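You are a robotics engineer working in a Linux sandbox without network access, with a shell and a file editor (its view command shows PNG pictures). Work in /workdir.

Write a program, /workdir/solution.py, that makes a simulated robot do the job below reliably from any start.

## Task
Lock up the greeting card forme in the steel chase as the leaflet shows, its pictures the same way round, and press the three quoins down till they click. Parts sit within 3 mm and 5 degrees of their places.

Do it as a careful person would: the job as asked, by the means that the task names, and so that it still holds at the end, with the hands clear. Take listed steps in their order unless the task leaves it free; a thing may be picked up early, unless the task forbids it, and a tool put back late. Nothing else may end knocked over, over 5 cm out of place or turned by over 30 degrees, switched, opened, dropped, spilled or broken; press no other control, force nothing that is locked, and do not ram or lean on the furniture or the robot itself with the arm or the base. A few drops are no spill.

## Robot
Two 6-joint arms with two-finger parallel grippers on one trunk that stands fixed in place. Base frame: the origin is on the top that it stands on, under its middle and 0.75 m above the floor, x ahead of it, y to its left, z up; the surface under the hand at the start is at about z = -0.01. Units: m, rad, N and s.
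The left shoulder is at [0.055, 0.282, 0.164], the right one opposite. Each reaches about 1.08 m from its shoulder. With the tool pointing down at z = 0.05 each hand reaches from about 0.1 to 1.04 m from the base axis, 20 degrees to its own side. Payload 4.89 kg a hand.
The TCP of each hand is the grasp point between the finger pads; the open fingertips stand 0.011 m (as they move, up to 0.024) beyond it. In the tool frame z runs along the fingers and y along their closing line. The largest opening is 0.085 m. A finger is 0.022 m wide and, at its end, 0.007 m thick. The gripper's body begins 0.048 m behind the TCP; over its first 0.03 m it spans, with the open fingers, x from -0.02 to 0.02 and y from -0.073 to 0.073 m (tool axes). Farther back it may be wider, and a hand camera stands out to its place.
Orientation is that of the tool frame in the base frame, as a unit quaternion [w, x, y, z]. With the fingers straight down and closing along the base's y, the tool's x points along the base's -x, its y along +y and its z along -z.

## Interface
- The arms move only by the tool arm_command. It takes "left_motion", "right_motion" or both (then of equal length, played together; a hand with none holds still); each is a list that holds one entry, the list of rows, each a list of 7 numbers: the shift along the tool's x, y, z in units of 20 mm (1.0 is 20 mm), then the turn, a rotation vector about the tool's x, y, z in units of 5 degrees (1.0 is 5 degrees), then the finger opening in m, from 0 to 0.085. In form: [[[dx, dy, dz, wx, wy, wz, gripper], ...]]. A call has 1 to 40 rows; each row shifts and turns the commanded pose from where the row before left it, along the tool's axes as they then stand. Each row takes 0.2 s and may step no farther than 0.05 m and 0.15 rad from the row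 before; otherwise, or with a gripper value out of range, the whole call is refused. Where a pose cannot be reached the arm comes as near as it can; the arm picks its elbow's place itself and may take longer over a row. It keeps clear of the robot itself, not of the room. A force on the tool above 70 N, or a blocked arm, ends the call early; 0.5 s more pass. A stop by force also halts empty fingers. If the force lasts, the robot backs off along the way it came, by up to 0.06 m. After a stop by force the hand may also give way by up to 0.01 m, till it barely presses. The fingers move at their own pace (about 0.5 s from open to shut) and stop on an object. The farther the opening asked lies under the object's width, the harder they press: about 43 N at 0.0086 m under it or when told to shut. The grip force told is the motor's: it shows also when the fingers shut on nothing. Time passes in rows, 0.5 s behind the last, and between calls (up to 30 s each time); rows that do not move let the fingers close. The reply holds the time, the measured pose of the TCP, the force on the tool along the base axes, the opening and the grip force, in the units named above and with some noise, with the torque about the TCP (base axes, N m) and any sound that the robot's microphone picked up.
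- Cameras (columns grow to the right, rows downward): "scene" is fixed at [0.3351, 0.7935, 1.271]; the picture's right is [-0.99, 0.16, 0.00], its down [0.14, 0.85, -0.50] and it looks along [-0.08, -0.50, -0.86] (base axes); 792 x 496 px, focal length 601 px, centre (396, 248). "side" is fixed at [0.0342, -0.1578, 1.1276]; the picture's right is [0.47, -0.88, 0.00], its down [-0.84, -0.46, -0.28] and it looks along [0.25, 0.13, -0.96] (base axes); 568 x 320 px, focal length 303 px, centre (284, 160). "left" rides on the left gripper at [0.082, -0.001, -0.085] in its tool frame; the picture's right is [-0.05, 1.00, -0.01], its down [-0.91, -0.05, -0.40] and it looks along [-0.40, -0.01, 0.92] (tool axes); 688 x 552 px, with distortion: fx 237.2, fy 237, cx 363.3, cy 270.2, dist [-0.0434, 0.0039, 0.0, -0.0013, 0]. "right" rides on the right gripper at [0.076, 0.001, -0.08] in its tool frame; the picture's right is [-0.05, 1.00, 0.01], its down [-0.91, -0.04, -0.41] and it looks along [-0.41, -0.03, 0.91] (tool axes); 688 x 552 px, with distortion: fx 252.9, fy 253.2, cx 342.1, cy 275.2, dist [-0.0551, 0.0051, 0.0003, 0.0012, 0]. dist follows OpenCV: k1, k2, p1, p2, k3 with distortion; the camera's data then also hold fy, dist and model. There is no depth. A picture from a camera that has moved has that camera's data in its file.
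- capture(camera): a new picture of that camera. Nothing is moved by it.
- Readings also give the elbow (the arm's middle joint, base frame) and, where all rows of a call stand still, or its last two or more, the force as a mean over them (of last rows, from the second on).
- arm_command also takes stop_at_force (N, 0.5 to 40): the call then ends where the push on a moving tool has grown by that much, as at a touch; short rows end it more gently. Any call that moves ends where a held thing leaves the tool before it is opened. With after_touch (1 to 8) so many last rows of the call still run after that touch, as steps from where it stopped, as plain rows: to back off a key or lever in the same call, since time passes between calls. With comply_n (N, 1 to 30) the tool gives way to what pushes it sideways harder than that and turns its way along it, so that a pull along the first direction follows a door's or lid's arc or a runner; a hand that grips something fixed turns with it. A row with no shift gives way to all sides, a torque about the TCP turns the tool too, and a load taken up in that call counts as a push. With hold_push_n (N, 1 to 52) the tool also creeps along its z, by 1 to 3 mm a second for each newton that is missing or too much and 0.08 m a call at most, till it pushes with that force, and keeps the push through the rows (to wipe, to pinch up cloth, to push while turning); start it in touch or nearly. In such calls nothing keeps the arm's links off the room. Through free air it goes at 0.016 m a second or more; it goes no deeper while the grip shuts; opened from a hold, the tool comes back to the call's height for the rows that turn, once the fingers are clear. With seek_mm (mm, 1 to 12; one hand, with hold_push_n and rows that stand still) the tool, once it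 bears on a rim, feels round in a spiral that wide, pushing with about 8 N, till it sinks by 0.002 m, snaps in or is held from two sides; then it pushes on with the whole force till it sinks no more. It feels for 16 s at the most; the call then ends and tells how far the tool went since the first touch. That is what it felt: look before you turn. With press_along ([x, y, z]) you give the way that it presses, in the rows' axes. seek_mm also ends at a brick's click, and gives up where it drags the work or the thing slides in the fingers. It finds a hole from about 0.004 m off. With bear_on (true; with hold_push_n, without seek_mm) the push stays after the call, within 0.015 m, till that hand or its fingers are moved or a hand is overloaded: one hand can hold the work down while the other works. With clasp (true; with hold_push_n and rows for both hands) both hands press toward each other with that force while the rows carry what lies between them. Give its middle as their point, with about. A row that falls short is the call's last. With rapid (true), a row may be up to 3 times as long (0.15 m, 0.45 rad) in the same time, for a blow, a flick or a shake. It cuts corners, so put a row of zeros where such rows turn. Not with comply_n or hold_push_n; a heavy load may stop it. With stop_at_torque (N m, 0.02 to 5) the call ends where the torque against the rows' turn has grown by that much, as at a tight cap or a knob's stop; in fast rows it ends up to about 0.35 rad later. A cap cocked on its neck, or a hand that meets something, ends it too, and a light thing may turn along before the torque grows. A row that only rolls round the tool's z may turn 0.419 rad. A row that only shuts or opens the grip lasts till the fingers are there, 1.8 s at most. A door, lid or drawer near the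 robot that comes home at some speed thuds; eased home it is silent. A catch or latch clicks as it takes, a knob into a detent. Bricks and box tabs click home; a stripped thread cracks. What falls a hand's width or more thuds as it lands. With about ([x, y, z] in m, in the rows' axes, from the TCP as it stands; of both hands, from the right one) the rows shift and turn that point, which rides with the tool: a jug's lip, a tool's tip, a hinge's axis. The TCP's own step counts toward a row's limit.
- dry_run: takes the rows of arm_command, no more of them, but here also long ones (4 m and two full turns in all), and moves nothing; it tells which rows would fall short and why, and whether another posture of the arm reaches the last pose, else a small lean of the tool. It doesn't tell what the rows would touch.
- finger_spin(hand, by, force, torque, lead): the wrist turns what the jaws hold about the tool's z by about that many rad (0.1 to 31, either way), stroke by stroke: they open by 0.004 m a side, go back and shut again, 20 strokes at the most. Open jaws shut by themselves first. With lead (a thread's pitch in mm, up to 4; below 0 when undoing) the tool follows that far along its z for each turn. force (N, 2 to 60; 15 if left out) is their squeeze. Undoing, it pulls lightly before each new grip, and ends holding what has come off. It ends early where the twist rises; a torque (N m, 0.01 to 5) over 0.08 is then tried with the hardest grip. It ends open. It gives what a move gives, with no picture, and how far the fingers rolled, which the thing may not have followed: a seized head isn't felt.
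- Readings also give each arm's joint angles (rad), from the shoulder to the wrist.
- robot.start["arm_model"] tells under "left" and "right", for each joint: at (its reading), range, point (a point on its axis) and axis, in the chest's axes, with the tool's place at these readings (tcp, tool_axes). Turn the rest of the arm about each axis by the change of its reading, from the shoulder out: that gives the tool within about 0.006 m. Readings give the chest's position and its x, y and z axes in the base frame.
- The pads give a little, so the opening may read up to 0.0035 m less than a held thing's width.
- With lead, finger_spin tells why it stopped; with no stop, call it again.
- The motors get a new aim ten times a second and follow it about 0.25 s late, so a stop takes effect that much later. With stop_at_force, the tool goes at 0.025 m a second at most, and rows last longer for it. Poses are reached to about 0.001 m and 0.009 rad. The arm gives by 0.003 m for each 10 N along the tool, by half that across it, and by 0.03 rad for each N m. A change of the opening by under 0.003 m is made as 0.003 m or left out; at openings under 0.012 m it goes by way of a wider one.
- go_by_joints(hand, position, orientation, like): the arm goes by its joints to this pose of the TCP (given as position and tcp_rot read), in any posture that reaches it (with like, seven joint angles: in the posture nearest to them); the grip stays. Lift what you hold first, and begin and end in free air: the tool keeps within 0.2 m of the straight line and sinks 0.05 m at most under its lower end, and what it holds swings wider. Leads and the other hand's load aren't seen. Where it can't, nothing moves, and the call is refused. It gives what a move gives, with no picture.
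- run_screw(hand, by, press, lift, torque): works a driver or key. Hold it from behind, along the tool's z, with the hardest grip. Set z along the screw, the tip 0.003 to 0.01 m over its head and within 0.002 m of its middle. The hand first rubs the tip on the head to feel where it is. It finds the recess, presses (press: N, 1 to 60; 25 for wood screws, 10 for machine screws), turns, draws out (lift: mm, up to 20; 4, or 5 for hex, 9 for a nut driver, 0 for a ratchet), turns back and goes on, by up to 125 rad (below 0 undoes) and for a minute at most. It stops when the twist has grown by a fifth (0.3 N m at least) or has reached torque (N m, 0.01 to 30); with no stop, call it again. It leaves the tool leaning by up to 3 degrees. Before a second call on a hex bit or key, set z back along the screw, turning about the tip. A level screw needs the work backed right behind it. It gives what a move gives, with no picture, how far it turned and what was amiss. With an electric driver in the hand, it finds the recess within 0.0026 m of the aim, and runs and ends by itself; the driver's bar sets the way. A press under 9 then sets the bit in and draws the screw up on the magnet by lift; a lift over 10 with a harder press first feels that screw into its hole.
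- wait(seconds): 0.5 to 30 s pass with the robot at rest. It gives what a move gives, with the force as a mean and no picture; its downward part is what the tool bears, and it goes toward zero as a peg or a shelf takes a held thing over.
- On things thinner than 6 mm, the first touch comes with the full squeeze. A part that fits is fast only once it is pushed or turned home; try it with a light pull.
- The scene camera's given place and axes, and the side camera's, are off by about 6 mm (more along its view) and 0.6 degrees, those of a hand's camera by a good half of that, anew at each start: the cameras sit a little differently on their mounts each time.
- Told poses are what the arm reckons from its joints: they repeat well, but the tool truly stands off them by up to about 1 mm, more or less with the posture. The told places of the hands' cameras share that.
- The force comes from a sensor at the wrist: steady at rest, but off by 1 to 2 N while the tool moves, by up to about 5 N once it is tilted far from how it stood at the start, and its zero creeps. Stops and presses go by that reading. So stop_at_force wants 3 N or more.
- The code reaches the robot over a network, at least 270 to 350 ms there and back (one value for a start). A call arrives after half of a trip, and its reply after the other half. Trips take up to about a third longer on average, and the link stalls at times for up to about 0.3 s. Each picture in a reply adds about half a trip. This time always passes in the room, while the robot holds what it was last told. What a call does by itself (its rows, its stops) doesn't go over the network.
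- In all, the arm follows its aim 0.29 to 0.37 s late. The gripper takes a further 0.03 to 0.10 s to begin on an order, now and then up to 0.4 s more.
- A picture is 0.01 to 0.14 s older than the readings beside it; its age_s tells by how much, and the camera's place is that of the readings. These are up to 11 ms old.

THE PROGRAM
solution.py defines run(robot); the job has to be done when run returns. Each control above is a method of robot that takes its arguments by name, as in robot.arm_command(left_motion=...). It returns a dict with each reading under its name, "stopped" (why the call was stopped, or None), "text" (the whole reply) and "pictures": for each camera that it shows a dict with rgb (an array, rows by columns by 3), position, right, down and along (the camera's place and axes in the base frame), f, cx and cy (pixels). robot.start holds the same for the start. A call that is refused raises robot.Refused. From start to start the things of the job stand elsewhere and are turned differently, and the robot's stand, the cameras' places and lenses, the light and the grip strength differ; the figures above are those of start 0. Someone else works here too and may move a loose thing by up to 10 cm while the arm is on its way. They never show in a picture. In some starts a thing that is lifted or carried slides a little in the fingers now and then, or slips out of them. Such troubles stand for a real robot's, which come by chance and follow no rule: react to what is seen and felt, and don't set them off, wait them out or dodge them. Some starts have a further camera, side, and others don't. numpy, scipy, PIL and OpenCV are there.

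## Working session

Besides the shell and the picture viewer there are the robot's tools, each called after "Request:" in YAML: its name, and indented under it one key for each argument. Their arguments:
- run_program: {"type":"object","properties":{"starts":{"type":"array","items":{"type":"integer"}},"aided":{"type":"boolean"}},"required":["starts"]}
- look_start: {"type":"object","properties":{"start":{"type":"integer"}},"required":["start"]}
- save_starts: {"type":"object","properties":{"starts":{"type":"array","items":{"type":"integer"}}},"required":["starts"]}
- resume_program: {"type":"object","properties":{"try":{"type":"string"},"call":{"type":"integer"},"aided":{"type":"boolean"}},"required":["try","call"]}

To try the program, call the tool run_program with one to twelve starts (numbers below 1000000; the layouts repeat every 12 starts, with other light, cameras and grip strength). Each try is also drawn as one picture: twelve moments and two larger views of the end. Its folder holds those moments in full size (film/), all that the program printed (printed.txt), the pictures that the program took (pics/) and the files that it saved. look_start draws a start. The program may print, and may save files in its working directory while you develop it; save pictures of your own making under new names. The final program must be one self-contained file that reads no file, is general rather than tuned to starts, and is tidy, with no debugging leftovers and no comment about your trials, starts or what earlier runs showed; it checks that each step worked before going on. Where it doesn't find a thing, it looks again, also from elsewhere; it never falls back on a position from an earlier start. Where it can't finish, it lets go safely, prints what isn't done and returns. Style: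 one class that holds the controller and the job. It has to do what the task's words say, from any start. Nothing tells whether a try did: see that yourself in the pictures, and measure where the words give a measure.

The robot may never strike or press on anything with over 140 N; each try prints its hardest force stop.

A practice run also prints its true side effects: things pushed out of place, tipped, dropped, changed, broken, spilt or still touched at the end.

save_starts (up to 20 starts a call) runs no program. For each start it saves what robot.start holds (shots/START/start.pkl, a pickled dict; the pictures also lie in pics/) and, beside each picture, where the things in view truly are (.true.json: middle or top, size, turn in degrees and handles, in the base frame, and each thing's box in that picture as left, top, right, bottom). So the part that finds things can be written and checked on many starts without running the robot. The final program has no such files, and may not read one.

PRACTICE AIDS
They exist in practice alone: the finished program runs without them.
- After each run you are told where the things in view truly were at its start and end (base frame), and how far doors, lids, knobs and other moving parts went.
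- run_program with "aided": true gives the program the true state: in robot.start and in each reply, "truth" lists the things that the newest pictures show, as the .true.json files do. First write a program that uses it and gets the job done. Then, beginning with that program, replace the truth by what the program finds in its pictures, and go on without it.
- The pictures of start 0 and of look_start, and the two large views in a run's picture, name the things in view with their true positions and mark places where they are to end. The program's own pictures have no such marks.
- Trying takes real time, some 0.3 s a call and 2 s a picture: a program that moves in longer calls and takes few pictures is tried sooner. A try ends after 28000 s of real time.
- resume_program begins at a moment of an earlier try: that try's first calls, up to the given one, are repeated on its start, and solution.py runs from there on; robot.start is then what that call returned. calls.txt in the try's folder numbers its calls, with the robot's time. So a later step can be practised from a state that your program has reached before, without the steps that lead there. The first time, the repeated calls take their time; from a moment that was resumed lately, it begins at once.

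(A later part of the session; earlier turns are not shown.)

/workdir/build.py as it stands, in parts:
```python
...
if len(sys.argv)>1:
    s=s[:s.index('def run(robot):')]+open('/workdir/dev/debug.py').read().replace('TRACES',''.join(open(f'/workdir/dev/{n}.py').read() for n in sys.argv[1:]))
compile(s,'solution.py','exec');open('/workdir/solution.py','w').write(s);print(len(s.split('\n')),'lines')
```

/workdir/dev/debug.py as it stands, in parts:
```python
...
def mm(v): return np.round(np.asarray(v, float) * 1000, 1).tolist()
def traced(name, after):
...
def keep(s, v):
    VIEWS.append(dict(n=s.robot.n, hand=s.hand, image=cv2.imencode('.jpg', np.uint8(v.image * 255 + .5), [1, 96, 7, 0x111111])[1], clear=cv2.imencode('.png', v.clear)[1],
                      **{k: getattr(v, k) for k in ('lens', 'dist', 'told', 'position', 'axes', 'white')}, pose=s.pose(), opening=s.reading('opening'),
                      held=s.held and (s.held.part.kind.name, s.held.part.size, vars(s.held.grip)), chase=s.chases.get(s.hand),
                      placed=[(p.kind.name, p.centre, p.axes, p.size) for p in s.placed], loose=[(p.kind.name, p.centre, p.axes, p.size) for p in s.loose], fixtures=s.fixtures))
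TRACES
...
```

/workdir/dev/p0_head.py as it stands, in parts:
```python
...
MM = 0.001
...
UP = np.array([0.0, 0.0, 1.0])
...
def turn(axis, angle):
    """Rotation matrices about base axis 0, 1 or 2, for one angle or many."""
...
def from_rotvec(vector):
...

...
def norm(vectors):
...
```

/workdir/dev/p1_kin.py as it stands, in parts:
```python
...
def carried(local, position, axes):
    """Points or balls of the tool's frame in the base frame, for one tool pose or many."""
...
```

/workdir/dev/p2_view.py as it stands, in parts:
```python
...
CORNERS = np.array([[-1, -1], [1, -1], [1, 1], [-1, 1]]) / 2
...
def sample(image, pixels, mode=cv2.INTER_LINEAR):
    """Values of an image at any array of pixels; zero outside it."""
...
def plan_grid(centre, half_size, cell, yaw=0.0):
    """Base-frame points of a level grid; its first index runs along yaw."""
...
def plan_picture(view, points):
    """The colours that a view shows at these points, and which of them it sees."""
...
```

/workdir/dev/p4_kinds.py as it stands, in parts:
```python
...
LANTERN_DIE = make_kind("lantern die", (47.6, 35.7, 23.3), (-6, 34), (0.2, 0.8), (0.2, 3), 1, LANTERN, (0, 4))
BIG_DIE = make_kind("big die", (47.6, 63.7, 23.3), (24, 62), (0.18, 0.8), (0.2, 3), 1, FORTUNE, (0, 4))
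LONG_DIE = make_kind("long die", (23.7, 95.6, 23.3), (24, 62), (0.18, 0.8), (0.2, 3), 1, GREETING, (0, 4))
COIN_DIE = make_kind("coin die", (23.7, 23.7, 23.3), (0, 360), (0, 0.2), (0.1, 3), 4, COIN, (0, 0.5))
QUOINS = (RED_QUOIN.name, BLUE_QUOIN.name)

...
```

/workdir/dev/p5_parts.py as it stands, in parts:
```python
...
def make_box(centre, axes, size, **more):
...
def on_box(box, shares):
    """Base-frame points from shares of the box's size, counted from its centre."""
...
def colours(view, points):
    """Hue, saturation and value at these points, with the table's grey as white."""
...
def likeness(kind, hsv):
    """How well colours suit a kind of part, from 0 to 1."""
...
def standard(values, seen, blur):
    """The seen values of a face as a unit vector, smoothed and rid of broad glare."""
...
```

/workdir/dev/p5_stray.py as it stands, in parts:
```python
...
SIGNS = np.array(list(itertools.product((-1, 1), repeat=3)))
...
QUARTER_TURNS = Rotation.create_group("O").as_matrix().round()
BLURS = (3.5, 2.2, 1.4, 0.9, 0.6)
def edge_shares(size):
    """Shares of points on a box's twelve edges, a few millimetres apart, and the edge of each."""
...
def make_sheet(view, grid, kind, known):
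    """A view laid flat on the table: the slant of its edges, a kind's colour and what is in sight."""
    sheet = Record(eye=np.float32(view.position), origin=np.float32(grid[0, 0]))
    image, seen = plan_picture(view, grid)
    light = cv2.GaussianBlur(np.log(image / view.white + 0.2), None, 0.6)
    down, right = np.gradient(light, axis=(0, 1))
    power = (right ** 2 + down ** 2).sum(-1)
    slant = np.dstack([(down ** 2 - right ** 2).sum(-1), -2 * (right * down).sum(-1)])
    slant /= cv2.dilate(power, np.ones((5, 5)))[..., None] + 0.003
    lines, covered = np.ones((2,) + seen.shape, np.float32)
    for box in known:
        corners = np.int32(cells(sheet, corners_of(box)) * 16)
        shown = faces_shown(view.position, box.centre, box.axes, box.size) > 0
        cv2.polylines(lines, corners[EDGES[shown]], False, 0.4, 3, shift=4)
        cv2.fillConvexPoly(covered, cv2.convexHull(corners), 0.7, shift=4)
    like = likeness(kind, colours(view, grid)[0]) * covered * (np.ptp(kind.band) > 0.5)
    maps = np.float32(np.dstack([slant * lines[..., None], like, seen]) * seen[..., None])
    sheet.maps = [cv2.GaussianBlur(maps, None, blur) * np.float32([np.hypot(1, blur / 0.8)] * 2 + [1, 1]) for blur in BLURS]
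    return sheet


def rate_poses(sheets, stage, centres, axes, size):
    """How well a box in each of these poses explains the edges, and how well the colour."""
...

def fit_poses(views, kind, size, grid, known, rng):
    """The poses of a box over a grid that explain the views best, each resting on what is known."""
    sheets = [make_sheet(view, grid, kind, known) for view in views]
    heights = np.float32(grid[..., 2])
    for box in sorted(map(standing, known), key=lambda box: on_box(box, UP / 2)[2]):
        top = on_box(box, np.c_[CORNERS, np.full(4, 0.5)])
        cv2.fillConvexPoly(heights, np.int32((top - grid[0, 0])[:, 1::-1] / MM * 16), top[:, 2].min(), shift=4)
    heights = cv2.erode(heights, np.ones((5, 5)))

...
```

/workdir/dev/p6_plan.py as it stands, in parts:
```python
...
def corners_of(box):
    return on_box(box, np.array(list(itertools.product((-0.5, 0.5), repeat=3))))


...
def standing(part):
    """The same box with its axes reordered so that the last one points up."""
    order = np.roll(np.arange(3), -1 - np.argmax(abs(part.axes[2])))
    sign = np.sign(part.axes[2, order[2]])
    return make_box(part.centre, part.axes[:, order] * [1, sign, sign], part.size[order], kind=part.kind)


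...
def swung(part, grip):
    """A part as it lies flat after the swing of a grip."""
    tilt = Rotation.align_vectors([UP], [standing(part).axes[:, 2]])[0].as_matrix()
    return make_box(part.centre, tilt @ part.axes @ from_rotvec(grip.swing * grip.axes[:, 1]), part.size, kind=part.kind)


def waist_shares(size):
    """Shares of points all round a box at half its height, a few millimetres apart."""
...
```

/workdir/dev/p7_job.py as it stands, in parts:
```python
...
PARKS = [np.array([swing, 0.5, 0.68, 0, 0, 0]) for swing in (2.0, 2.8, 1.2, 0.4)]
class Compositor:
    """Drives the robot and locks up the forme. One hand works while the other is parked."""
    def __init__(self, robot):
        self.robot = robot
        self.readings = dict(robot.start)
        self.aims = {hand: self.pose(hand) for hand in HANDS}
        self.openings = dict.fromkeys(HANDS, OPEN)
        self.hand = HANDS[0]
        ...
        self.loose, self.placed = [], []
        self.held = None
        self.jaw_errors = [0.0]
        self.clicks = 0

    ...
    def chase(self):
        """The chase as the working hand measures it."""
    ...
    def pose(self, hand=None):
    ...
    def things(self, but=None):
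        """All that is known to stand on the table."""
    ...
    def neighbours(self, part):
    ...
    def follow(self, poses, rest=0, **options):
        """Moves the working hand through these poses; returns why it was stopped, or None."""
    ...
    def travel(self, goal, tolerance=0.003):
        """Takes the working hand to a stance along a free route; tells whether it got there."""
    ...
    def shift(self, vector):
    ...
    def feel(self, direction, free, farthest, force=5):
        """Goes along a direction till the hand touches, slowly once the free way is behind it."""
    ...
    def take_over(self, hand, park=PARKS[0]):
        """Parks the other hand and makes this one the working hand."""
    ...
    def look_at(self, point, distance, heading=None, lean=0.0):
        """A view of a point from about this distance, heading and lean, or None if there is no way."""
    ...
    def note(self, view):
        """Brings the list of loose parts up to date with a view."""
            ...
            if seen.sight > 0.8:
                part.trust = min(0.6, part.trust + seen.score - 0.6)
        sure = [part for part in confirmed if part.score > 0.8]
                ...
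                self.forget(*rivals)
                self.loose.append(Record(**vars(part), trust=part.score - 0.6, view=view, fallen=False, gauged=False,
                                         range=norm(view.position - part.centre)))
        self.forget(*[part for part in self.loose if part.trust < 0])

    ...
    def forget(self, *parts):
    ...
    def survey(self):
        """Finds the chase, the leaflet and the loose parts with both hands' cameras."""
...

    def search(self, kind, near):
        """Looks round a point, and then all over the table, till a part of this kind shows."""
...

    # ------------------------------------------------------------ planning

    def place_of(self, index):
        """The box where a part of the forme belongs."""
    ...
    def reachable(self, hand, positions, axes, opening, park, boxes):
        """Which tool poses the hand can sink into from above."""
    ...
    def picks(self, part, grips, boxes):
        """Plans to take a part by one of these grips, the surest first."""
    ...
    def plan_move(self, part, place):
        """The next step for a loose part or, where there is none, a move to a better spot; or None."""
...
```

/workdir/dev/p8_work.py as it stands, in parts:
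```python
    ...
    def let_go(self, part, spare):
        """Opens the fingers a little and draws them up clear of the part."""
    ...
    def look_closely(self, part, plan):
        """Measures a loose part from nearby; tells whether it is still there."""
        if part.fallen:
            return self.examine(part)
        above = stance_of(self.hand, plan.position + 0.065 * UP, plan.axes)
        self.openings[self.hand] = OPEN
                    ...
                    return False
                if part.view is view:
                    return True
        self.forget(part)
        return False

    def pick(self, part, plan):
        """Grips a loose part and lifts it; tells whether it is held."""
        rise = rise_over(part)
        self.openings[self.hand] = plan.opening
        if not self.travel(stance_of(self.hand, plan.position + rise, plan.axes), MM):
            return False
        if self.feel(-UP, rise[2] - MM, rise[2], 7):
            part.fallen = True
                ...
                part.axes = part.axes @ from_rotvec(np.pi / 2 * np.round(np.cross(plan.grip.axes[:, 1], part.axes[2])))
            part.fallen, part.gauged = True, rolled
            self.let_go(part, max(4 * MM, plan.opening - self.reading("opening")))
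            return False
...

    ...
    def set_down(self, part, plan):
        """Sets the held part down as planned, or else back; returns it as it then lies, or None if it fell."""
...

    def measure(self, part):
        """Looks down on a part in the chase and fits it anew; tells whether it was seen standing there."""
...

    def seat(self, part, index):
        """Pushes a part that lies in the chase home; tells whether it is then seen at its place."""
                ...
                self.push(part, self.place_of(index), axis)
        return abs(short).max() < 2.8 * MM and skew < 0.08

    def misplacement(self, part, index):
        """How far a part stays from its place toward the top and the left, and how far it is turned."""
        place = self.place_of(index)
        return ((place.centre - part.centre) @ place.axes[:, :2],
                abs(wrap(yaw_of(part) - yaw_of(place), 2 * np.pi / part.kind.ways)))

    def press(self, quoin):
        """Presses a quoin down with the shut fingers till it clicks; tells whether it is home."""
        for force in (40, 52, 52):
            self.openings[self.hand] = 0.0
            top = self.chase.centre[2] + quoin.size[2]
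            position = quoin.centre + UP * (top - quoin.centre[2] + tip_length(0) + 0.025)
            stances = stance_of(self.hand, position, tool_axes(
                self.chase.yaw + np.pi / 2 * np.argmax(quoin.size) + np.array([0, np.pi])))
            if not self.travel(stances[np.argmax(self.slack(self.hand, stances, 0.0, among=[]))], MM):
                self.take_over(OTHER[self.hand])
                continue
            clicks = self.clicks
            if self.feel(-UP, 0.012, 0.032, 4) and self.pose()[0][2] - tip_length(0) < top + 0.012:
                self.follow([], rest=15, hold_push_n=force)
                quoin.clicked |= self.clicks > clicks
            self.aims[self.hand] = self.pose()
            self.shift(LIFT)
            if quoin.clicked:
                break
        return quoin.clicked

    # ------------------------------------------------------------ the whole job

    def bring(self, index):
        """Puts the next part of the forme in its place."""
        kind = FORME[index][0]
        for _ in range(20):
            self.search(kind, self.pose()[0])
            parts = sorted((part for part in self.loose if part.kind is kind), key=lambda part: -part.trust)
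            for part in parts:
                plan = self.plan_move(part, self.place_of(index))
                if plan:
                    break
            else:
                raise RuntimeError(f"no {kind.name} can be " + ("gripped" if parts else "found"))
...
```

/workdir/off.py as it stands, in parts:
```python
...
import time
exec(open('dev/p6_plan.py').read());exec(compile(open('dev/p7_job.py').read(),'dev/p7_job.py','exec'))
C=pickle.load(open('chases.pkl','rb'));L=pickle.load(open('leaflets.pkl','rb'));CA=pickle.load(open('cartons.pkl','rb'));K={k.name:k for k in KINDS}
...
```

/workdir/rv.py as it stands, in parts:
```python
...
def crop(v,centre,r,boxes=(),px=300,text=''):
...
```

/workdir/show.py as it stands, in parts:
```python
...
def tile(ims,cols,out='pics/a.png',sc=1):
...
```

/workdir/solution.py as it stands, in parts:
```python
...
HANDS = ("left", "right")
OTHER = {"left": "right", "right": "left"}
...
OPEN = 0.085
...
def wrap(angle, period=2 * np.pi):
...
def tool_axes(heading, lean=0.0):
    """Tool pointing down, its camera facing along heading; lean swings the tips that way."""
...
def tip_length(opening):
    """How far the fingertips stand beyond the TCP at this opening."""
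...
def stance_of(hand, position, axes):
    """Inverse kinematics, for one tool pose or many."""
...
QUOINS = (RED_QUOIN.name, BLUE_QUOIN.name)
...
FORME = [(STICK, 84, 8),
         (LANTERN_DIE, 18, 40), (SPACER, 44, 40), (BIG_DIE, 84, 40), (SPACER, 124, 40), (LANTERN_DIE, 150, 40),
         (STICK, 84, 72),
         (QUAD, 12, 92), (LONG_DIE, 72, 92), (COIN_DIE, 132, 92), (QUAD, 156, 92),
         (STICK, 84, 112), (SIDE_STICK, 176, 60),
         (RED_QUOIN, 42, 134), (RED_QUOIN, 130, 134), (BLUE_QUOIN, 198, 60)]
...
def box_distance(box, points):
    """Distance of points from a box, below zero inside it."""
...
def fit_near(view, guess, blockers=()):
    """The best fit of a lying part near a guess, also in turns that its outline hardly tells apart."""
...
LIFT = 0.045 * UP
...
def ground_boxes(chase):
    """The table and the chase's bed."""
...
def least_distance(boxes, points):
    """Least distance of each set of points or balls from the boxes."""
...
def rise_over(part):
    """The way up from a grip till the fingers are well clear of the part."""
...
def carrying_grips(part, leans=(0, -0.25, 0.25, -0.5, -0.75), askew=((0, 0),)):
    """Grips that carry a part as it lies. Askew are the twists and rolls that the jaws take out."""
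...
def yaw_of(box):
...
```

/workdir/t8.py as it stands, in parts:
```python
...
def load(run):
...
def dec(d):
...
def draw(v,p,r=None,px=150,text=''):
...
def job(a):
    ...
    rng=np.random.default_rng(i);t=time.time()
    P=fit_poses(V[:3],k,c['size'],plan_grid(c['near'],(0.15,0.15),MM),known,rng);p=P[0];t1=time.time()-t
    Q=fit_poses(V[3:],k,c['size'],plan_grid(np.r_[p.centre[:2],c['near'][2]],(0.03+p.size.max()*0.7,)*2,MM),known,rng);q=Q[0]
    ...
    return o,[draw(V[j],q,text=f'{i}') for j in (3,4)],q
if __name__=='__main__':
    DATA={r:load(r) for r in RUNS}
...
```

View /workdir/pics/a.png

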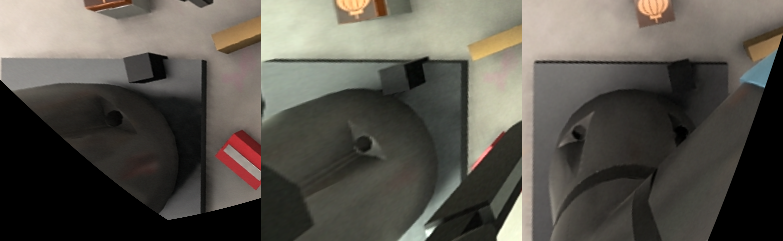

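```bash
cd /workdir && sed -i 's/\[1, sign, sign\], part.size\[order\], kind=part.kind)/[1, sign, sign], part.size[order])/' dev/p6_plan.py; export OMP_NUM_THREADS=1; timeout 570 python t8.py 2>&1 | tail -n 45
```

```text
5.0 green spacer up1 | 0.56 0.91 d1 | 0.58 0.91 d1 up1 t1 alt 0.41 1s
5.1 green spacer up0 | 0.55 0.91 d1 | 0.52 0.91 d1 up0 t0 alt 0.00 1s
5.2 big die      up1 | 0.56 0.00 d3 | 0.45 0.00 d1 up1 t1 alt 0.27 1s
5.3 big die      up0 | 0.43 0.00 d1 | 0.47 0.00 d1 up0 t1 alt 0.32 1s
5.4 long die     up1 | 0.51 0.00 d176 | 0.32 0.00 d127 up0 t26 alt 0.32 1s
5.5 long die     up0 | 0.63 0.00 d1 | 0.60 0.00 d1 up0 t1 alt 0.43 1s
5.6 red quoin    up0 | 0.46 0.87 d1 | 0.38 0.69 d4 up0 t5 alt 0.30 0s
5.7 long stick   up1 | 0.28 0.60 d1 | 0.42 0.80 d114 up0 t13 alt 0.40 1s
5.8 coin die     up1 | 0.54 0.00 d144 | 0.41 0.00 d175 up1 t47 alt 0.35 0s
5.9 coin die     up0 | 0.43 0.00 d4 | 0.45 0.00 d1 up1 t2 alt 0.44 0s
5.10 black quad   up1 | 0.59 0.84 d1 | 0.55 0.73 d1 up1 t1 alt 0.40 0s
5.11 black quad   up0 | 0.52 0.70 d1 | 0.53 0.77 d1 up1 t1 alt 0.30 0s
5.12 blue quoin   up1 | 0.47 0.88 d1 | 0.47 0.88 d1 up1 t4 alt 0.27 0s
5.13 blue quoin   up2 | 0.58 0.91 d3 | 0.56 0.90 d3 up2 t1 alt 0.35 0s
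5.14 lantern die  up1 | 0.66 0.00 d1 | 0.53 0.00 d1 up1 t0 alt 0.30 1s
5.15 lantern die  up0 | 0.52 0.00 d1 | 0.44 0.00 d1 up0 t3 alt 0.34 1s
20.0 red quoin    up0 | 0.64 0.91 d3 | 0.44 0.84 d4 up0 t5 alt 0.29 0s
20.1 red quoin    up2 | 0.69 0.91 d4 | 0.63 0.91 d4 up2 t2 alt 0.38 0s
20.2 big die      up0 | 0.54 0.00 d2 | 0.50 0.00 d1 up0 t1 alt 0.19 1s
20.3 big die      up2 | 0.43 0.00 d205 | 0.34 0.00 d127 up0 t21 alt 0.29 1s
20.4 side stick   up0 | 0.44 0.83 d1 | 0.43 0.85 d1 up0 t0 alt 0.53 1s
20.5 side stick   up1 | 0.51 0.89 d1 | 0.53 0.85 d1 up2 t1 alt 0.53 1s
20.6 lantern die  up1 | 0.49 0.00 d2 | 0.45 0.00 d1 up1 t0 alt 0.26 1s
20.7 lantern die  up2 | 0.50 0.00 d2 | 0.49 0.00 d2 up2 t1 alt 0.28 1s
20.8 long stick   up1 | 0.61 0.88 d109 | 0.60 0.88 d109 up0 t1 alt 0.51 1s
20.9 long die     up1 | 0.44 0.00 d1 | 0.38 0.00 d61 up0 t1 alt 0.32 1s
20.10 black quad   up1 | 0.58 0.85 d1 | 0.56 0.88 d1 up0 t0 alt 0.32 0s
20.11 black quad   up0 | 0.58 0.86 d1 | 0.61 0.87 d0 up1 t0 alt 0.44 0s
20.12 green spacer up1 | 0.53 0.91 d1 | 0.54 0.91 d1 up1 t1 alt 0.41 0s
20.13 green spacer up0 | 0.51 0.90 d2 | 0.54 0.91 d1 up0 t1 alt 0.20 0s
23.0 green spacer up2 | 0.49 0.64 d1 | 0.44 0.58 d1 up1 t2 alt 0.35 0s
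23.1 black quad   up2 | 0.57 0.64 d1 | 0.58 0.62 d1 up0 t1 alt 0.35 0s
23.2 side stick   up2 | 0.47 0.73 d0 | 0.47 0.73 d0 up1 t5 alt 0.45 1s
23.3 red quoin    up2 | 0.60 0.91 d90 | 0.59 0.90 d91 up2 t2 alt 0.35 0s
23.4 red quoin    up2 | 0.52 0.86 d89 | 0.50 0.87 d89 up0 t8 alt 0.29 0s
23.5 blue quoin   up2 | 0.38 0.85 d60 | 0.38 0.87 d59 up0 t1 alt 0.26 0s
23.6 black quad   up2 | 0.45 0.88 d89 | 0.46 0.87 d91 up2 t3 alt 0.37 0s
23.7 long die     up2 | 0.62 0.00 d90 | 0.51 0.00 d90 up0 t1 alt 0.47 1s
23.8 long stick   up2 | 0.63 0.91 d121 | 0.62 0.91 d122 up0 t5 alt 0.40 1s
23.9 green spacer up2 | 0.58 0.91 d94 | 0.57 0.91 d93 up1 t2 alt 0.46 0s
23.10 big die      up2 | 0.49 0.00 d170 | 0.42 0.00 d241 up0 t5 alt 0.41 1s
```

```bash
cd /workdir && python - <<'EOF'
import sys
from t8 import *
ims=[]
for run,i in (('016_start5',8),('016_start5',9),('016_start20',3),('016_start23',10),('016_start20',0),('016_start5',6)):
    C,D=load(run);c=C[i];V=[dec(D[n]) for n in c['views']];p=np.array(c['truth']['centre'])
    if c['tag']=='drop': p[2]=0
    ims+=[crop(V[j],p,0.1 if c['tag']=='drop' else 0.045,(),150,f'{i}') for j in (3,4,5,6)]
tile(ims,8)
EOF
```

```text
(no output)
```

View /workdir/pics/a.png

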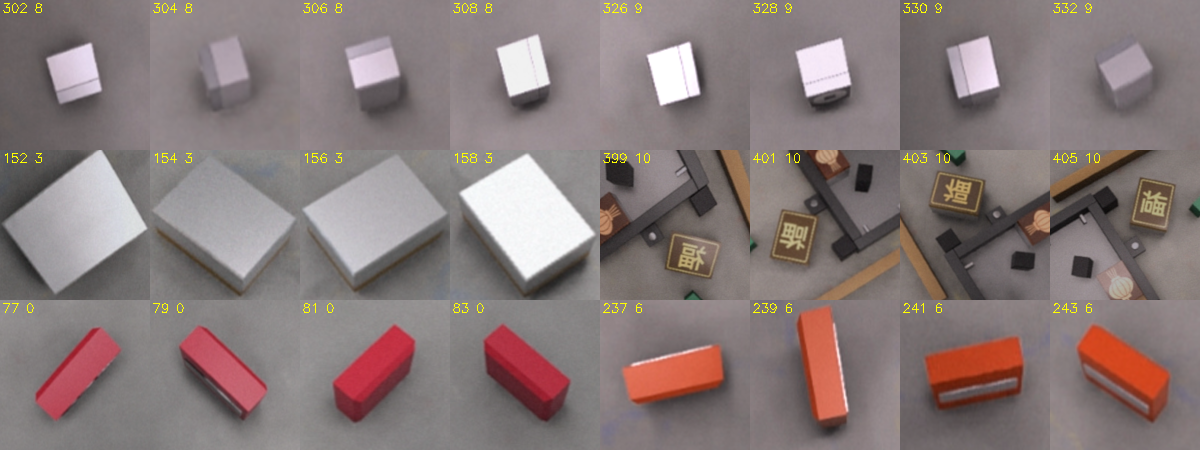

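```bash
cd /workdir && python - <<'EOF'
import sys
from t8 import *
ims=[]
for run,i in (('016_start20',10),('016_start20',12),('016_start20',5),('016_start5',7)):
    C,D=load(run);c=C[i];V=[dec(D[n]) for n in c['views']];p=np.array(c['truth']['centre'])
    ims+=[np.uint8(255*(crop(V[j],p,0.028,(),150,f'{i}')/255)**0.6) for j in (4,5,6,7)]
tile(ims,8)
EOF
```

```text
(no output)
```

View /workdir/pics/a.png

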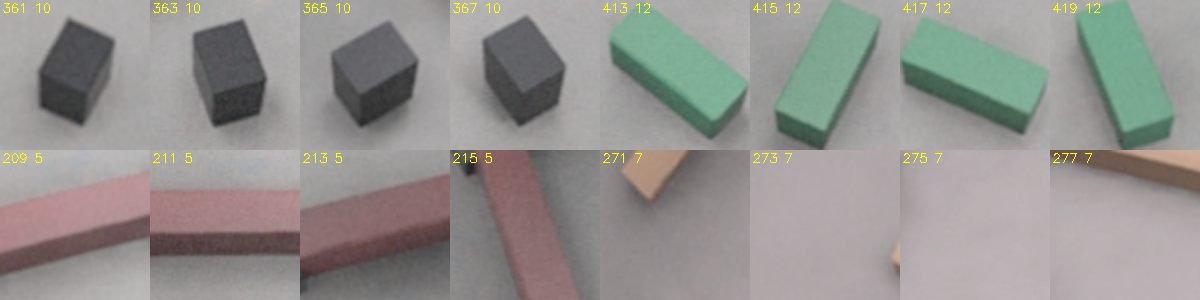

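```bash
cd /workdir && python - <<'EOF'
s=open('dev/p5_stray.py').read()
s=s.replace("""    like = likeness(kind, colours(view, grid)[0]) * covered * (np.ptp(kind.band) > 0.5)
    maps = np.float32(np.dstack([slant * lines[..., None], like, seen]) * seen[..., None])
""","""    hsv = colours(view, grid)[0]
    like = np.maximum(likeness(kind, hsv) * (kind is not COIN_DIE), likeness(DIE_BODY, hsv) * (kind.name in DIES))
    maps = np.float32(np.dstack([slant * lines[..., None], like * covered, seen]) * seen[..., None])
""")
a=s.index('def fit_poses')
s=s[:a]+'''def flattened(axes):
    """These orientations tipped onto their nearest faces."""
    rows, up = np.arange(len(axes)), abs(axes[:, 2]).argmax(1)
    lean = np.cross(axes[rows, :, up] * np.sign(axes[rows, 2, up])[:, None], UP)
    return from_rotvec(lean / np.sinc(np.arcsin(norm(lean)) / np.pi)[:, None]) @ axes


def draw_poses(sheets, grid, size, guess, rng, count=40000):
    """Random poses of a box: near a guess, or else wherever the sheets show something."""
    busy = np.mean([norm(sheet.maps[-1][..., :2]) * (0.3 + sheet.maps[1][..., 2]) for sheet in sheets], 0)
    chance = np.float64(cv2.GaussianBlur(busy, None, 0.4 * np.median(size) / MM)) ** 2 + 1e-9
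    if guess:
        chance *= norm((grid - guess.centre)[..., :2]) < 0.015 + 0.1 * size.max()
    centres = grid.reshape(-1, 3)[rng.choice(chance.size, count, p=chance.ravel() / chance.sum())]
    steady = (abs(QUARTER_TURNS[:, 2]) @ size) ** -1.5
    axes = turn(2, rng.uniform(0, 2 * np.pi, count)) @ rng.choice(QUARTER_TURNS, count, p=steady / steady.sum())
    if guess:
        centres[::10], axes[::10] = guess.centre + rng.normal(size=(count // 10, 3)) * 2 * MM, guess.axes
    tilts = rng.normal(size=(count, 3)) * (rng.uniform(size=(count, 1)) < 0.5) * 0.014 / np.sqrt(size @ size - size ** 2)
    return centres, axes @ from_rotvec(tilts)


def fit_poses(views, kind, size, grid, known, guess, rng):
    """The poses of a part over a grid that explain the views best, each resting on what is known."""
    sheets = [make_sheet(view, grid, kind, known) for view in views]
    origin, heights = grid[0, 0], np.zeros(grid.shape[:2], np.float32)
    for box in sorted(map(standing, known), key=lambda box: on_box(box, UP / 2)[2]):
        top = on_box(box, np.c_[CORNERS, np.full(4, 0.5)]) - origin
        cv2.fillConvexPoly(heights, np.int32(top[:, 1::-1] / MM * 16), top[:, 2].min(), shift=4)
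    heights = cv2.erode(heights, np.ones((5, 5)))
    frame = np.vstack([edge_shares(size)[0], SIGNS / 2]) * size

    def rested(centres, axes, play):
        points = carried(frame, centres, axes) - origin
        above = (points[..., 2] - sample(heights, points[..., 1::-1] / MM, cv2.INTER_NEAREST)).min(1)
        return centres + UP * (np.clip(above, -0.2 * play, play) - above)[:, None]

    def rate(stage, centres, axes):
        edges, colour = rate_poses(sheets, stage, centres, axes, size)
        return edges + 0.5 * colour - 0.06 * (abs(axes[:, 2]).max(1) < 0.99999)

    centres, axes = draw_poses(sheets, grid, size, guess, rng)
    centres = rested(centres, axes, 0)
    scores = np.concatenate([rate(0, *batch) for batch in zip(np.split(centres, 10), np.split(axes, 10))])
    for stage, (kept, tries, apart) in enumerate(((500, 8, 8), (200, 12, 10), (80, 20, 15), (30, 30, 25), (12, 40, 40))):
        order = np.argsort(-scores)
        niches = np.c_[centres[:, :2] / (apart * MM), abs(axes[:, 2]) @ size / 0.003].round()[order]
        best = order[np.sort(np.unique(niches, axis=0, return_index=True)[1])[:kept]]
        centres, axes = centres[best], axes[best]
        for spread in BLURS[stage] * np.array([1.3, 1.0, 0.7, 0.5, 0.3]) * MM:
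            centres, axes = centres.repeat(tries, 0), axes.repeat(tries, 0)
            steps = rng.normal(size=(len(centres), 6)) * spread * (rng.uniform(size=(len(centres), 6)) < 0.5)
            steps[::tries] = 0
            centres = centres + np.einsum("nij,nj->ni", axes, steps[:, :3] * np.sqrt(size / 0.02))
            axes = axes @ from_rotvec(steps[:, 3:] * 2 / np.sqrt(size @ size - size ** 2))
            axes[1::2] = flattened(axes[1::2])
            centres = rested(centres, axes, stage * MM)
            scores = rate(stage, centres, axes)
            best = scores.reshape(-1, tries).argmax(1) + np.arange(0, len(scores), tries)
            centres, axes, scores = centres[best], axes[best], scores[best]
    return [make_box(centre, turned, size, kind=kind, edges=edges, colour=colour, score=score) for
            centre, turned, score, edges, colour in zip(centres, axes, scores, *rate_poses(sheets, -1, centres, axes, size))]


def rate_face(views, part):
    """How well the views show a part's picture and its coloured plate where its axes put them."""
    kind = part.kind
    if kind.face is None:
        return 0.5
    matches, weights, contrasts = [0.35], [0.05], [[0.0]]
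    wall = waist_shares(part.size)
    for view in views:
        eye = (view.position - part.centre) @ part.axes
        facing = (eye[2] - part.size[2] / 2) / norm(eye) - 0.15
        image, seen = plan_picture(view, on_box(part, kind.spots))
        if facing > 0 and seen.mean() > 0.5:
            matches.append(standard(image[..., 1], seen, 1.5) @ standard(kind.face, seen, 1.8))
            weights.append(facing)
        shown = wall[(np.trunc(2 * wall) @ eye > 0.25 * norm(eye)) & (abs(wall).sum(1) < 1)]
        plate, body = (likeness(kind, colours(view, on_box(part, shown + share * UP))[0][None][0]) if len(shown) else 0
                       for share in (0.41, -0.2))
        contrasts.append(np.ravel(plate - body))
    match = np.average(matches, weights=weights)
    return match if kind.ways > 1 else (match + np.concatenate(contrasts).mean()) / 2


def recognise(views, kind, size, grid, known, guess, rng):
    """The likeliest pose of a part, however it lies."""
    alike = QUARTER_TURNS[abs(size @ abs(QUARTER_TURNS) - size).max(1) < 1.5 * MM]
    parts = []
    for box in fit_poses(views, kind, size, grid, known, guess, rng):
        for change in alike:
            part = Record(**{**vars(box), "axes": box.axes @ change})
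            part.face = rate_face(views, part)
            part.score += 0.5 * part.face + 0.005 * part.axes[2, 2]
            parts.append(part)
    return max(parts, key=lambda part: part.score)


'''
s=s.replace("""        plate, body = (likeness(kind, colours(view, on_box(part, shown + share * UP))[0][None][0]) if len(shown) else 0
                       for share in (0.41, -0.2))
        contrasts.append(np.ravel(plate - body))
""","""        plate, body = likeness(kind, colours(view, on_box(part, np.array([wall + 0.41 * UP, wall - 0.2 * UP])))[0])
        contrasts.append((plate - body)[shown])
""").replace("shown = wall[(np.trunc(2 * wall) @ eye > 0.25 * norm(eye)) & (abs(wall).sum(1) < 1)]","shown = (np.trunc(2 * wall) @ eye > 0.25 * norm(eye)) & (abs(wall).sum(1) < 1)")
open('dev/p5_stray.py','w').write(s)
s=open('dev/p4_kinds.py').read()
s=s.replace("QUOINS = (RED","DIE_BODY = Record(colour=np.float32([(0, 360), (0, 0.2), (0.6, 9)]))\nDIES = (LANTERN_DIE.name, BIG_DIE.name, LONG_DIE.name, COIN_DIE.name)\nQUOINS = (RED")
open('dev/p4_kinds.py','w').write(s)
s=open('dev/p6_plan.py').read()
s=s.replace("""    tilt = Rotation.align_vectors([UP], [standing(part).axes[:, 2]])[0].as_matrix()
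    return make_box(part.centre, tilt @ part.axes @ from_rotvec(grip.swing * grip.axes[:, 1]), part.size, kind=part.kind)
""","""    axes = flattened(part.axes[None])[0] @ from_rotvec(grip.swing * grip.axes[:, 1])
    return make_box(part.centre, axes, part.size, kind=part.kind)
""").replace("on_box(box, np.array(list(itertools.product((-0.5, 0.5), repeat=3))))","on_box(box, SIGNS / 2)")
open('dev/p6_plan.py','w').write(s)
s=open('t8.py').read()
a=s.index("    P=fit_poses(V[:3]");b=s.index("if __name__")
s=s[:a]+'''    g=plan_grid(c['near'],(0.15,0.15),MM);p=recognise(V[:3],k,c['size'],g,known,None,rng);t1=time.time()-t
    G=make_box(c['centre'],c['axes'],c['size']) if c['tag']=='set' else p
    q=recognise(V[3:],k,c['size'],plan_grid(np.r_[G.centre[:2],c['near'][2]],(0.05+p.size.max(),)*2,MM),known,G,rng)
    f=recognise(V[:3],k,c['size'],g,known+[q],None,rng)
    tc=np.array(c['truth']['centre']);F=lambda p:f'{p.edges*100:.0f} {p.colour*100:.0f} {p.face*100:.0f}'
    o=f"{run[9:]}.{i} {k.name[:8]} | {F(p)} d{norm(p.centre-q.centre)*1000:.0f} | {F(q)} d{norm(q.centre-tc)*1000:.0f} z{q.axes[:,2]@c['axes'][:,2] if c['tag']=='set' else q.axes[2,2]:.0f} t{np.degrees(np.arccos(min(1,standing(q).axes[2,2]))):.0f} | {F(f)} {t1:.0f}s"
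    return o,[draw(V[j],q,text=f'{i}') for j in (3,4)],q
'''+s[b:]
open('t8.py','w').write(s)
EOF
export OMP_NUM_THREADS=1; timeout 570 python t8.py 2>&1 | tail -n 45
```

```text
5.0 green sp | 57 91 50 d0 | 58 91 50 d1 z-1 t0 | 23 64 50 1s
5.1 green sp | 55 91 50 d0 | 52 91 50 d1 z-1 t0 | 22 64 50 1s
5.2 big die | 51 89 90 d0 | 47 89 90 d1 z1 t0 | 41 73 17 1s
5.3 big die | 42 91 92 d0 | 47 89 93 d1 z1 t0 | 31 77 17 1s
5.4 long die | 42 90 78 d0 | 40 90 86 d2 z1 t0 | 51 82 22 2s
5.5 long die | 62 91 67 d1 | 61 89 87 d1 z1 t0 | 54 90 17 2s
5.6 red quoi | 41 82 35 d2 | 34 69 89 d1 z1 t0 | 17 55 35 1s
5.7 long sti | 28 61 50 d110 | 27 71 50 d111 z-0 t0 | 32 59 50 1s
5.8 coin die | 42 91 35 d1 | 45 91 66 d1 z1 t0 | 42 77 35 1s
5.9 coin die | 34 91 35 d1 | 44 90 56 d0 z1 t0 | 33 77 35 1s
5.10 black qu | 58 83 50 d1 | 54 73 50 d1 z1 t0 | 57 66 50 1s
5.11 black qu | 52 70 50 d1 | 53 78 50 d1 z1 t0 | 57 5 50 1s
5.12 blue quo | 46 89 35 d1 | 45 89 71 d1 z1 t0 | 56 0 47 1s
5.13 blue quo | 54 91 35 d0 | 51 91 35 d2 z1 t0 | 22 64 35 1s
5.14 lantern  | 63 91 66 d0 | 53 91 68 d1 z1 t0 | 25 81 54 1s
5.15 lantern  | 51 91 66 d0 | 47 91 82 d1 z1 t0 | 41 79 33 1s
20.0 red quoi | 58 91 35 d1 | 36 85 25 d2 z1 t0 | 19 56 77 1s
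20.1 red quoi | 62 91 35 d0 | 56 91 35 d2 z1 t0 | 37 68 35 1s
20.2 big die | 50 90 73 d0 | 49 90 88 d1 z1 t0 | 46 66 18 2s
20.3 big die | 51 91 32 d0 | 51 91 61 d1 z1 t0 | 27 87 20 1s
20.4 side sti | 50 80 50 d0 | 49 87 50 d1 z0 t0 | 31 1 50 2s
20.5 side sti | 48 90 50 d0 | 53 86 50 d1 z-0 t0 | 19 63 50 1s
20.6 lantern  | 49 91 66 d0 | 45 91 78 d1 z1 t0 | 45 78 20 1s
20.7 lantern  | 48 91 63 d0 | 47 91 59 d1 z1 t0 | 36 88 17 1s
20.8 long sti | 60 87 50 d1 | 59 88 50 d109 z0 t0 | 24 61 50 2s
20.9 long die | 44 90 84 d61 | 35 91 84 d62 z1 t0 | 26 84 40 2s
20.10 black qu | 58 86 50 d1 | 56 88 50 d1 z-1 t0 | 59 0 50 1s
20.11 black qu | 56 86 50 d0 | 61 87 50 d0 z1 t0 | 22 60 50 1s
20.12 green sp | 53 91 50 d0 | 54 91 50 d1 z-1 t0 | 21 64 50 1s
20.13 green sp | 51 90 50 d0 | 54 91 50 d1 z-1 t0 | 20 63 50 1s
23.0 green sp | 49 64 50 d0 | 43 57 50 d1 z-0 t0 | 12 54 50 1s
23.1 black qu | 56 64 50 d0 | 58 62 50 d1 z0 t0 | 23 64 50 1s
23.2 side sti | 40 73 50 d2 | 33 73 50 d1 z1 t0 | 18 64 50 1s
23.3 red quoi | 57 91 40 d0 | 54 91 35 d90 z-1 t0 | 23 63 40 1s
23.4 red quoi | 47 88 35 d1 | 44 89 35 d88 z0 t0 | 43 0 69 1s
23.5 blue quo | 37 85 35 d1 | 38 87 65 d59 z0 t0 | 15 58 35 1s
23.6 black qu | 43 85 50 d1 | 43 87 50 d91 z1 t0 | 16 63 50 1s
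23.7 long die | 61 91 59 d1 | 51 91 61 d90 z-1 t0 | 8 88 52 2s
23.8 long sti | 59 91 50 d0 | 59 91 50 d122 z1 t0 | 24 63 50 2s
23.9 green sp | 57 91 50 d1 | 57 91 50 d93 z-0 t0 | 23 64 50 1s
23.10 big die | 18 88 22 d10 | 20 86 49 d79 z1 t0 | 10 87 22 1s
```

```bash
cd /workdir && python - <<'EOF'
s=open('dev/p5_stray.py').read()
s=s.replace("""        image, seen = plan_picture(view, on_box(part, kind.spots))
        if facing > 0 and seen.mean() > 0.5:
            matches.append(standard(image[..., 1], seen, 1.5) @ standard(kind.face, seen, 1.8))
""","""        hsv, seen = colours(view, on_box(part, kind.spots))
        if facing > 0 and seen.mean() > 0.5:
            marks = 2 - hsv[..., 1] if kind.name in QUOINS else hsv[..., 2]
            matches.append(standard(marks, seen, 1.5) @ standard(kind.face, seen, 1.8))
""")
open('dev/p5_stray.py','w').write(s)

s=open('dev/p7_job.py').read()
a=s.index('    def search(self');b=s.index('    # ------------------------------------------------------------ planning')
s=s[:a]+'''    def is_missing(self, kind):
        return sum(part.kind is kind for part in self.loose + self.placed) < sum(row[0] is kind for row in FORME)

    def locate(self, views, kind, point, half, guess=None, decoys=()):
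        """The likeliest pose of a part round a point, in whatever way it lies."""
        known = [box for box in [*self.things(guess), *decoys] if box_distance(box, point) < 0.3 and box.size.max() < 0.3]
        grid = plan_grid(np.r_[point[:2], self.level], (half, half), MM)
        return recognise(views, kind, kind.size * self.chase.scale, grid, known + ground_boxes(self.chase)[1:],
                         guess, self.rng)

    def examine(self, part):
        """Looks at a loose part from all sides to see how it lies; tells whether it is there."""
        box, kind = standing(part), part.kind
        views = [self.look_at(part.centre, 0.15 + box.size[2], yaw_of(box) + quarter * np.pi / 2, lean)
                 for quarter, lean in enumerate((0, -0.55, -0.55, -0.55, -0.55))]
        views = [view for view in views if view]
        seen = len(views) > 1 and self.locate(views, kind, part.centre, 0.05 + part.size.max(), part)
        if not seen or seen.edges < 0.27 or seen.colour < 0.4 or seen.face < (0.42 if kind.ways == 1 else 0.2):
            self.forget(part)
            return False
        if kind.face is None:
            same = min(seen.axes @ like_turns(part.size), key=lambda axes: abs(axes - part.axes).sum())
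            part.gauged &= abs(same - part.axes).max() < 0.4
            seen.axes = same if part.gauged else rolled_away(seen, self.lost_at)
        vars(part).update(vars(seen), fallen=True, examined=True)
        return True

    def search(self, kind):
        """Looks round where a part was lost, and then all over the table, till none of its kind is missing."""
        spots = sorted(itertools.product((0.08, 0.28, 0.48), (-0.55, -0.33, -0.11, 0.11, 0.33, 0.55)),
                       key=lambda spot: norm(spot - self.lost_at[:2]))
        for number, spot in enumerate([self.lost_at[:2]] * 2 + spots):
            if not self.is_missing(kind):
                return
            if number:
                self.take_over(HANDS[int(spot[1] < 0)])
            point, heading = np.r_[spot, self.level], self.rng.uniform(-np.pi, np.pi)
            views = [self.look_at(point, 0.25, heading + 2.1 * third, lean) for third, lean in enumerate((0, -0.35, -0.35))]
            views = [view for view in views if view]
            before, decoys = list(self.loose), []
            for view in views:
                self.note(view)
            for part in [part for part in self.loose if not any(part is other for other in before)]:
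                part.trust = 1.0
                self.examine(part)
            while len(views) > 1 and self.is_missing(kind) and len(decoys) < 3:
                part = self.locate(views, kind, point, 0.16, decoys=decoys)
                if part.edges < 0.24 or part.colour < 0.35:
                    break
                self.loose.append(loose_part(part, trust=1.0))
                self.examine(self.loose[-1])
                decoys.append(part)

'''+s[b:]
a=s.index("                self.loose.append(Record(**vars(part), trust=part.score - 0.6");b=s.index("        self.forget(*[part for part in self.loose if part.trust < 0])")
s=s[:a]+"                self.loose.append(loose_part(part, part.score - 0.6, view))\n"+s[b:]
s=s.replace("        self.jaw_errors = [0.0]\n","        self.lost_at = np.array([0.3, 0.0, 0.0])\n        self.jaw_errors = [0.0]\n")
s=s.replace("part.trust = min(0.6, part.trust + seen.score - 0.6)","part.trust = min(max(0.6, part.trust), part.trust + seen.score - 0.6)")
s+='''    def plan_drag(self, part, place):
        """A short free way along which a part comes to lie where it can be gripped; or else any way."""
        box = standing(part)
        rim = on_box(box, waist_shares(box.size) - 0.3 * UP)
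        room = min(0.0, least_distance(self.neighbours(part), rim)) - 0.5 * MM
        ways = turn(2, yaw_of(box) + self.rng.permutation(8) * np.pi / 4)[..., 0]
        for length, way in itertools.product((0.005, 0.009, 0.013, 0.02, 0.035, 0.06), ways):
            moved = make_box(part.centre + length * way, part.axes, part.size, kind=part.kind)
            swept = rim + np.linspace(0, length, 8)[:, None, None] * way
            if least_distance(self.neighbours(part), swept).min() > room and next(
                    self.picks(moved, carrying_grips(moved), self.things(part)), None):
                return (length + MM) * way
        return 0.015 * ways[0]

'''
s=s.replace("def plan_drag(self, part, place)","def plan_drag(self, part)")
open('dev/p7_job.py','w').write(s)

s=open('dev/p5_stray.py').read()
s=s.replace('''    alike = QUARTER_TURNS[abs(size @ abs(QUARTER_TURNS) - size).max(1) < 1.5 * MM]
''','').replace("for change in alike:","for change in like_turns(size):")
s=s.replace("def recognise(",'''def like_turns(size):
    """The turns after which a box has the same outline, or very nearly."""
    return QUARTER_TURNS[abs(size @ abs(QUARTER_TURNS) - size).max(1) < 1.5 * MM]


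def rolled_away(part, point):
    """Axes of an unmarked part, such that its top has tipped away from where it fell."""
    backward = abs(part.axes[2, 2]) < 0.7 and part.axes[:2, 2] @ (part.centre - point)[:2] < 0
    return part.axes * [1, -1, -1] if backward else part.axes


def loose_part(part, trust, view=None):
    """A fitted part with what is known of it.

    Fallen: it may not stand upright on the table. Examined: untouched since it was seen from all sides.
    Gauged: the jaws have told which face is up.
    """
    return Record(**vars(part), trust=trust, view=view, range=norm(view.position - part.centre) if view else np.inf,
                  fallen=False, examined=False, gauged=False, clicked=False)


def recognise(''')
open('dev/p5_stray.py','w').write(s)

s=open('dev/p8_work.py').read()
s=s.replace("""        if part.fallen:
            return self.examine(part)
""","""        if part.fallen:
            return part.examined or self.examine(part)
""").replace("""                if part.view is view:
                    return True
        self.forget(part)
        return False
""","""                if part.view is view:
                    return part.score > 0.86 or self.examine(part)
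        return self.examine(part)
""")
s=s.replace("""            self.held = None
        return self.held is not None""","""            self.held, self.lost_at = None, self.pose()[0]
        return self.held is not None""")
s=s.replace("""        rise = rise_over(part)
        self.openings[self.hand] = plan.opening
""","""        rise = rise_over(part)
        self.openings[self.hand] = plan.opening
        for other in self.loose:
            other.examined = False
""")
s=s.replace("""            part.fallen, part.gauged = True, rolled
""","""                part.axes = rolled_away(part, self.lost_at)
            part.fallen |= excess > -6 * MM
            part.gauged = rolled
""")
s=s.replace('''    def measure(self, part):''','''    def touch_top(self, part):
        """Sets the shut fingertips on the middle of a part; returns by how much it stands higher than thought."""
        box = standing(part)
        top = on_box(box, UP / 2)
        options = np.array(list(itertools.product((0, -0.3, 0.3, -0.6), np.array([0, 4, 2, 6, 1, 3, 5, 7]) * np.pi / 4)))
        axes = tool_axes(yaw_of(box) + np.pi / 2 * np.argmax(box.size[:2]) + options[:, 1], options[:, 0])
        positions = top + UP * 0.011 * abs(np.sin(options[:, :1])) - axes[..., 2] * tip_length(0)
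        for hand in (self.hand, OTHER[self.hand]):
            for index in np.flatnonzero(self.reachable(hand, positions, axes, 0.0, PARKS[0], self.things(part)))[:2]:
                self.take_over(hand)
                self.openings[hand] = 0.0
                if self.travel(stance_of(hand, positions[index] + 0.03 * UP, axes[index]), MM):
                    self.feel(-UP, 0.02, 0.036, 4)
                    return self.pose()[0][2] - positions[index, 2]
        raise RuntimeError(f"the {part.kind.name} is out of reach")

    def drag(self, part):
        """Slides a part that cannot be gripped into the open, with the fingertips on its top."""
        way = self.plan_drag(part)
        if self.touch_top(part) > -4 * MM:
            self.shift(-2.5 * MM * UP)
            self.feel(way / norm(way), 0, norm(way) + MM, 20)
        self.shift(LIFT)
        vars(part).update(centre=part.centre + way, fallen=True, examined=False)

    def measure(self, part):''')
a=s.index('    def misplacement(');
s=s[:a]+'''    def misplacement(self, part, index):
        """How far a part stays from its place toward the top and the left, and how far it is turned."""
        place = self.place_of(index)
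        return ((place.centre - part.centre) @ place.axes[:, :2],
                abs(wrap(yaw_of(part) - yaw_of(place), 2 * np.pi / part.kind.ways)))

    def sits(self, part, index, tolerance=2.8 * MM):
        short, skew = self.misplacement(part, index)
        return abs(short).max() < tolerance and skew < 0.08

    def press(self, quoin):
        """Presses a quoin down with the shut fingers till it clicks."""
        for force in (38, 52, 52):
            clicks = self.clicks
            if abs(self.touch_top(quoin)) < 0.012:
                self.follow([], rest=15, hold_push_n=force)
            self.aims[self.hand] = self.pose()
            self.shift(LIFT)
            quoin.clicked |= self.clicks > clicks
            if quoin.clicked:
                return

    # ------------------------------------------------------------ the whole job

    def advance(self):
        """Brings the next part of the forme one move nearer to its place."""
        index = len(self.placed)
        kind = FORME[index][0]
        self.search(kind)
        parts = sorted((part for part in self.loose if part.kind is kind), key=lambda part: -part.trust)
        if not parts:
            raise RuntimeError(f"no {kind.name} was found")
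        part = parts[0]
        plan = self.plan_move(part, self.place_of(index))
        if plan:
            self.take_over(plan.hand, plan.park)
        if not (self.look_closely(part, plan) if plan else part.examined or self.examine(part)):
            self.lost_at = part.centre
            return
        plan = self.plan_move(part, self.place_of(index))
        if not plan:
            self.drag(part)
            return
        self.take_over(plan.hand, plan.park)
        clicks, into_chase = self.clicks, plan.into_chase
        if not self.pick(part, plan) or not self.set_down(part, plan):
            return
        part.clicked = self.clicks > clicks
        if plan.into_chase and (self.seat(part, index) or part.clicked):
            self.placed.append(part)
            return
        part.fallen |= plan.into_chase
        part.trust = 1.0
        self.loose.append(part)
        if into_chase:
            self.tidy()

    def shifted(self, tolerance):
        """Looks over the forme; returns the numbers of the parts that are not seen at their places."""
        across = turn(2, self.chase.yaw)[:, 1]
        views = [self.look_at(self.chase.centre + aside * across, 0.19) for aside in (-0.06, 0.0, 0.06)]
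        numbers = []
        for index, part in enumerate(self.placed):
            fits = [fit_near(view, part, self.neighbours(part)) for view in views if view]
            if not any(fit.score > 0.5 and self.sits(fit, index, tolerance) for fit in fits):
                numbers += [] if self.measure(part) and self.sits(part, index, tolerance) else [index]
        return numbers

    def tidy(self):
        """Pushes home again what has shifted in the forme; a last part that stays amiss is taken anew."""
        amiss = [index for index in self.shifted(2.2 * MM) if not self.seat(self.placed[index], index)]
        while len(self.placed) - 1 in amiss and not self.placed[-1].clicked:
            self.loose.append(self.placed.pop())
            vars(self.loose[-1]).update(fallen=True, trust=2.0)

    def withdraw(self):
        """Sets down whatever is still held and parks both hands."""
        if self.held:
            self.feel(-UP, self.pose()[0][2] - self.level - 0.05, self.pose()[0][2] - self.level, 6)
            self.let_go(self.held.part, 8 * MM)
        self.openings = dict.fromkeys(HANDS, OPEN)
        for self.hand in (self.hand, OTHER[self.hand]):
            self.travel(PARKS[0], 0.02)

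    def lock_up(self):
        """Does the job; returns what is left undone."""
        self.survey()
        for count in (len(FORME) - 3, len(FORME)):
            for _ in range(8 * (count - len(self.placed))):
                if len(self.placed) < count:
                    self.advance()
            if len(self.placed) < count:
                raise RuntimeError(f"the {FORME[len(self.placed)][0].name} could not be placed")
            if count < len(FORME):
                self.tidy()
        for quoin in self.placed[-3:]:
            self.press(quoin)
        return ([f"a {quoin.kind.name} has not clicked" for quoin in self.placed[-3:] if not quoin.clicked]
                + [f"a {FORME[index][0].name} is not seen at its place" for index in self.shifted(3 * MM)])

    def work(self):
        try:
            faults = self.lock_up()
        except (RuntimeError, self.robot.Refused) as error:
            faults = [str(error), f"{len(FORME) - len(self.placed)} parts are not placed and the forme is not locked"]
        self.withdraw()
        print("Not done: " + "; ".join(faults) if faults else "The forme is locked up and all three quoins have clicked.")


def run(robot):
    Compositor(robot).work()
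'''
s=s.replace("        return abs(short).max() < 2.8 * MM and skew < 0.08\n\n    def mis","        return self.sits(part, index)\n\n    def mis")
open('dev/p8_work.py','w').write(s)
EOF
cat >> dev/traces.py <<'EOF'
def told(p): return '%s at %s up %s e%.2f c%.2f f%.2f' % (p.kind.name, mm(p.centre), p.axes[2].round(2), p.edges, p.colour, p.face)
traced('locate', lambda s, r, views, kind, point, half, guess=None, decoys=(): ('exam ' if guess else 'WIDE ') + told(r) + ' n%d' % len(views))
traced('examine', lambda s, r, p: '' if r else 'REJECTED')
traced('plan_drag', lambda s, r, p: 'DRAG %s' % mm(r))
traced('touch_top', lambda s, r, p: str(mm(r)))
traced('shifted', lambda s, r, t: 'SHIFTED %s' % r)
EOF
sed -i "s/^traced('press', .*/traced('press', lambda s, r, p: str(p.clicked))/" dev/traces.py
sed -i 's/fallen=False, gauged=False/fallen=False, examined=False, gauged=False/' dev/known.py mkresume.py
python - <<'EOF'
s=open('/workdir/dev/debug.py').read()
s=s.replace("loose=[(p.kind.name, p.centre, p.axes, p.size) for p in s.loose], fixtures=s.fixtures))","loose=[(p.kind.name, p.centre, p.axes, p.size) for p in s.loose], fixtures=s.fixtures, lost_at=s.lost_at, flags=[(p.trust, p.fallen, p.gauged) for p in s.loose]))")
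open('/workdir/dev/debug.py','w').write(s)
EOF
python build.py traces && python -m pyflakes solution.py 2>&1 | head; export OMP_NUM_THREADS=1; timeout 500 python t8.py 2>&1 | grep quo
```

```text
1919 lines
python3.13: No module named pyflakes
5.6 red quoi | 41 82 35 d2 | 34 69 90 d1 z1 t0 | 17 55 35 1s
5.12 blue quo | 46 89 35 d1 | 45 89 78 d1 z1 t0 | 57 0 35 1s
5.13 blue quo | 54 91 35 d0 | 51 91 35 d2 z1 t0 | 22 64 35 1s
20.0 red quoi | 58 91 35 d1 | 36 85 32 d2 z1 t0 | 19 56 73 1s
20.1 red quoi | 62 91 35 d0 | 56 91 35 d2 z1 t0 | 37 68 35 1s
23.3 red quoi | 57 91 35 d0 | 54 90 35 d90 z-1 t0 | 23 63 35 1s
23.4 red quoi | 47 88 35 d1 | 44 89 35 d88 z0 t0 | 19 61 35 1s
23.5 blue quo | 37 85 35 d1 | 38 87 79 d59 z0 t0 | 15 58 35 1s
```

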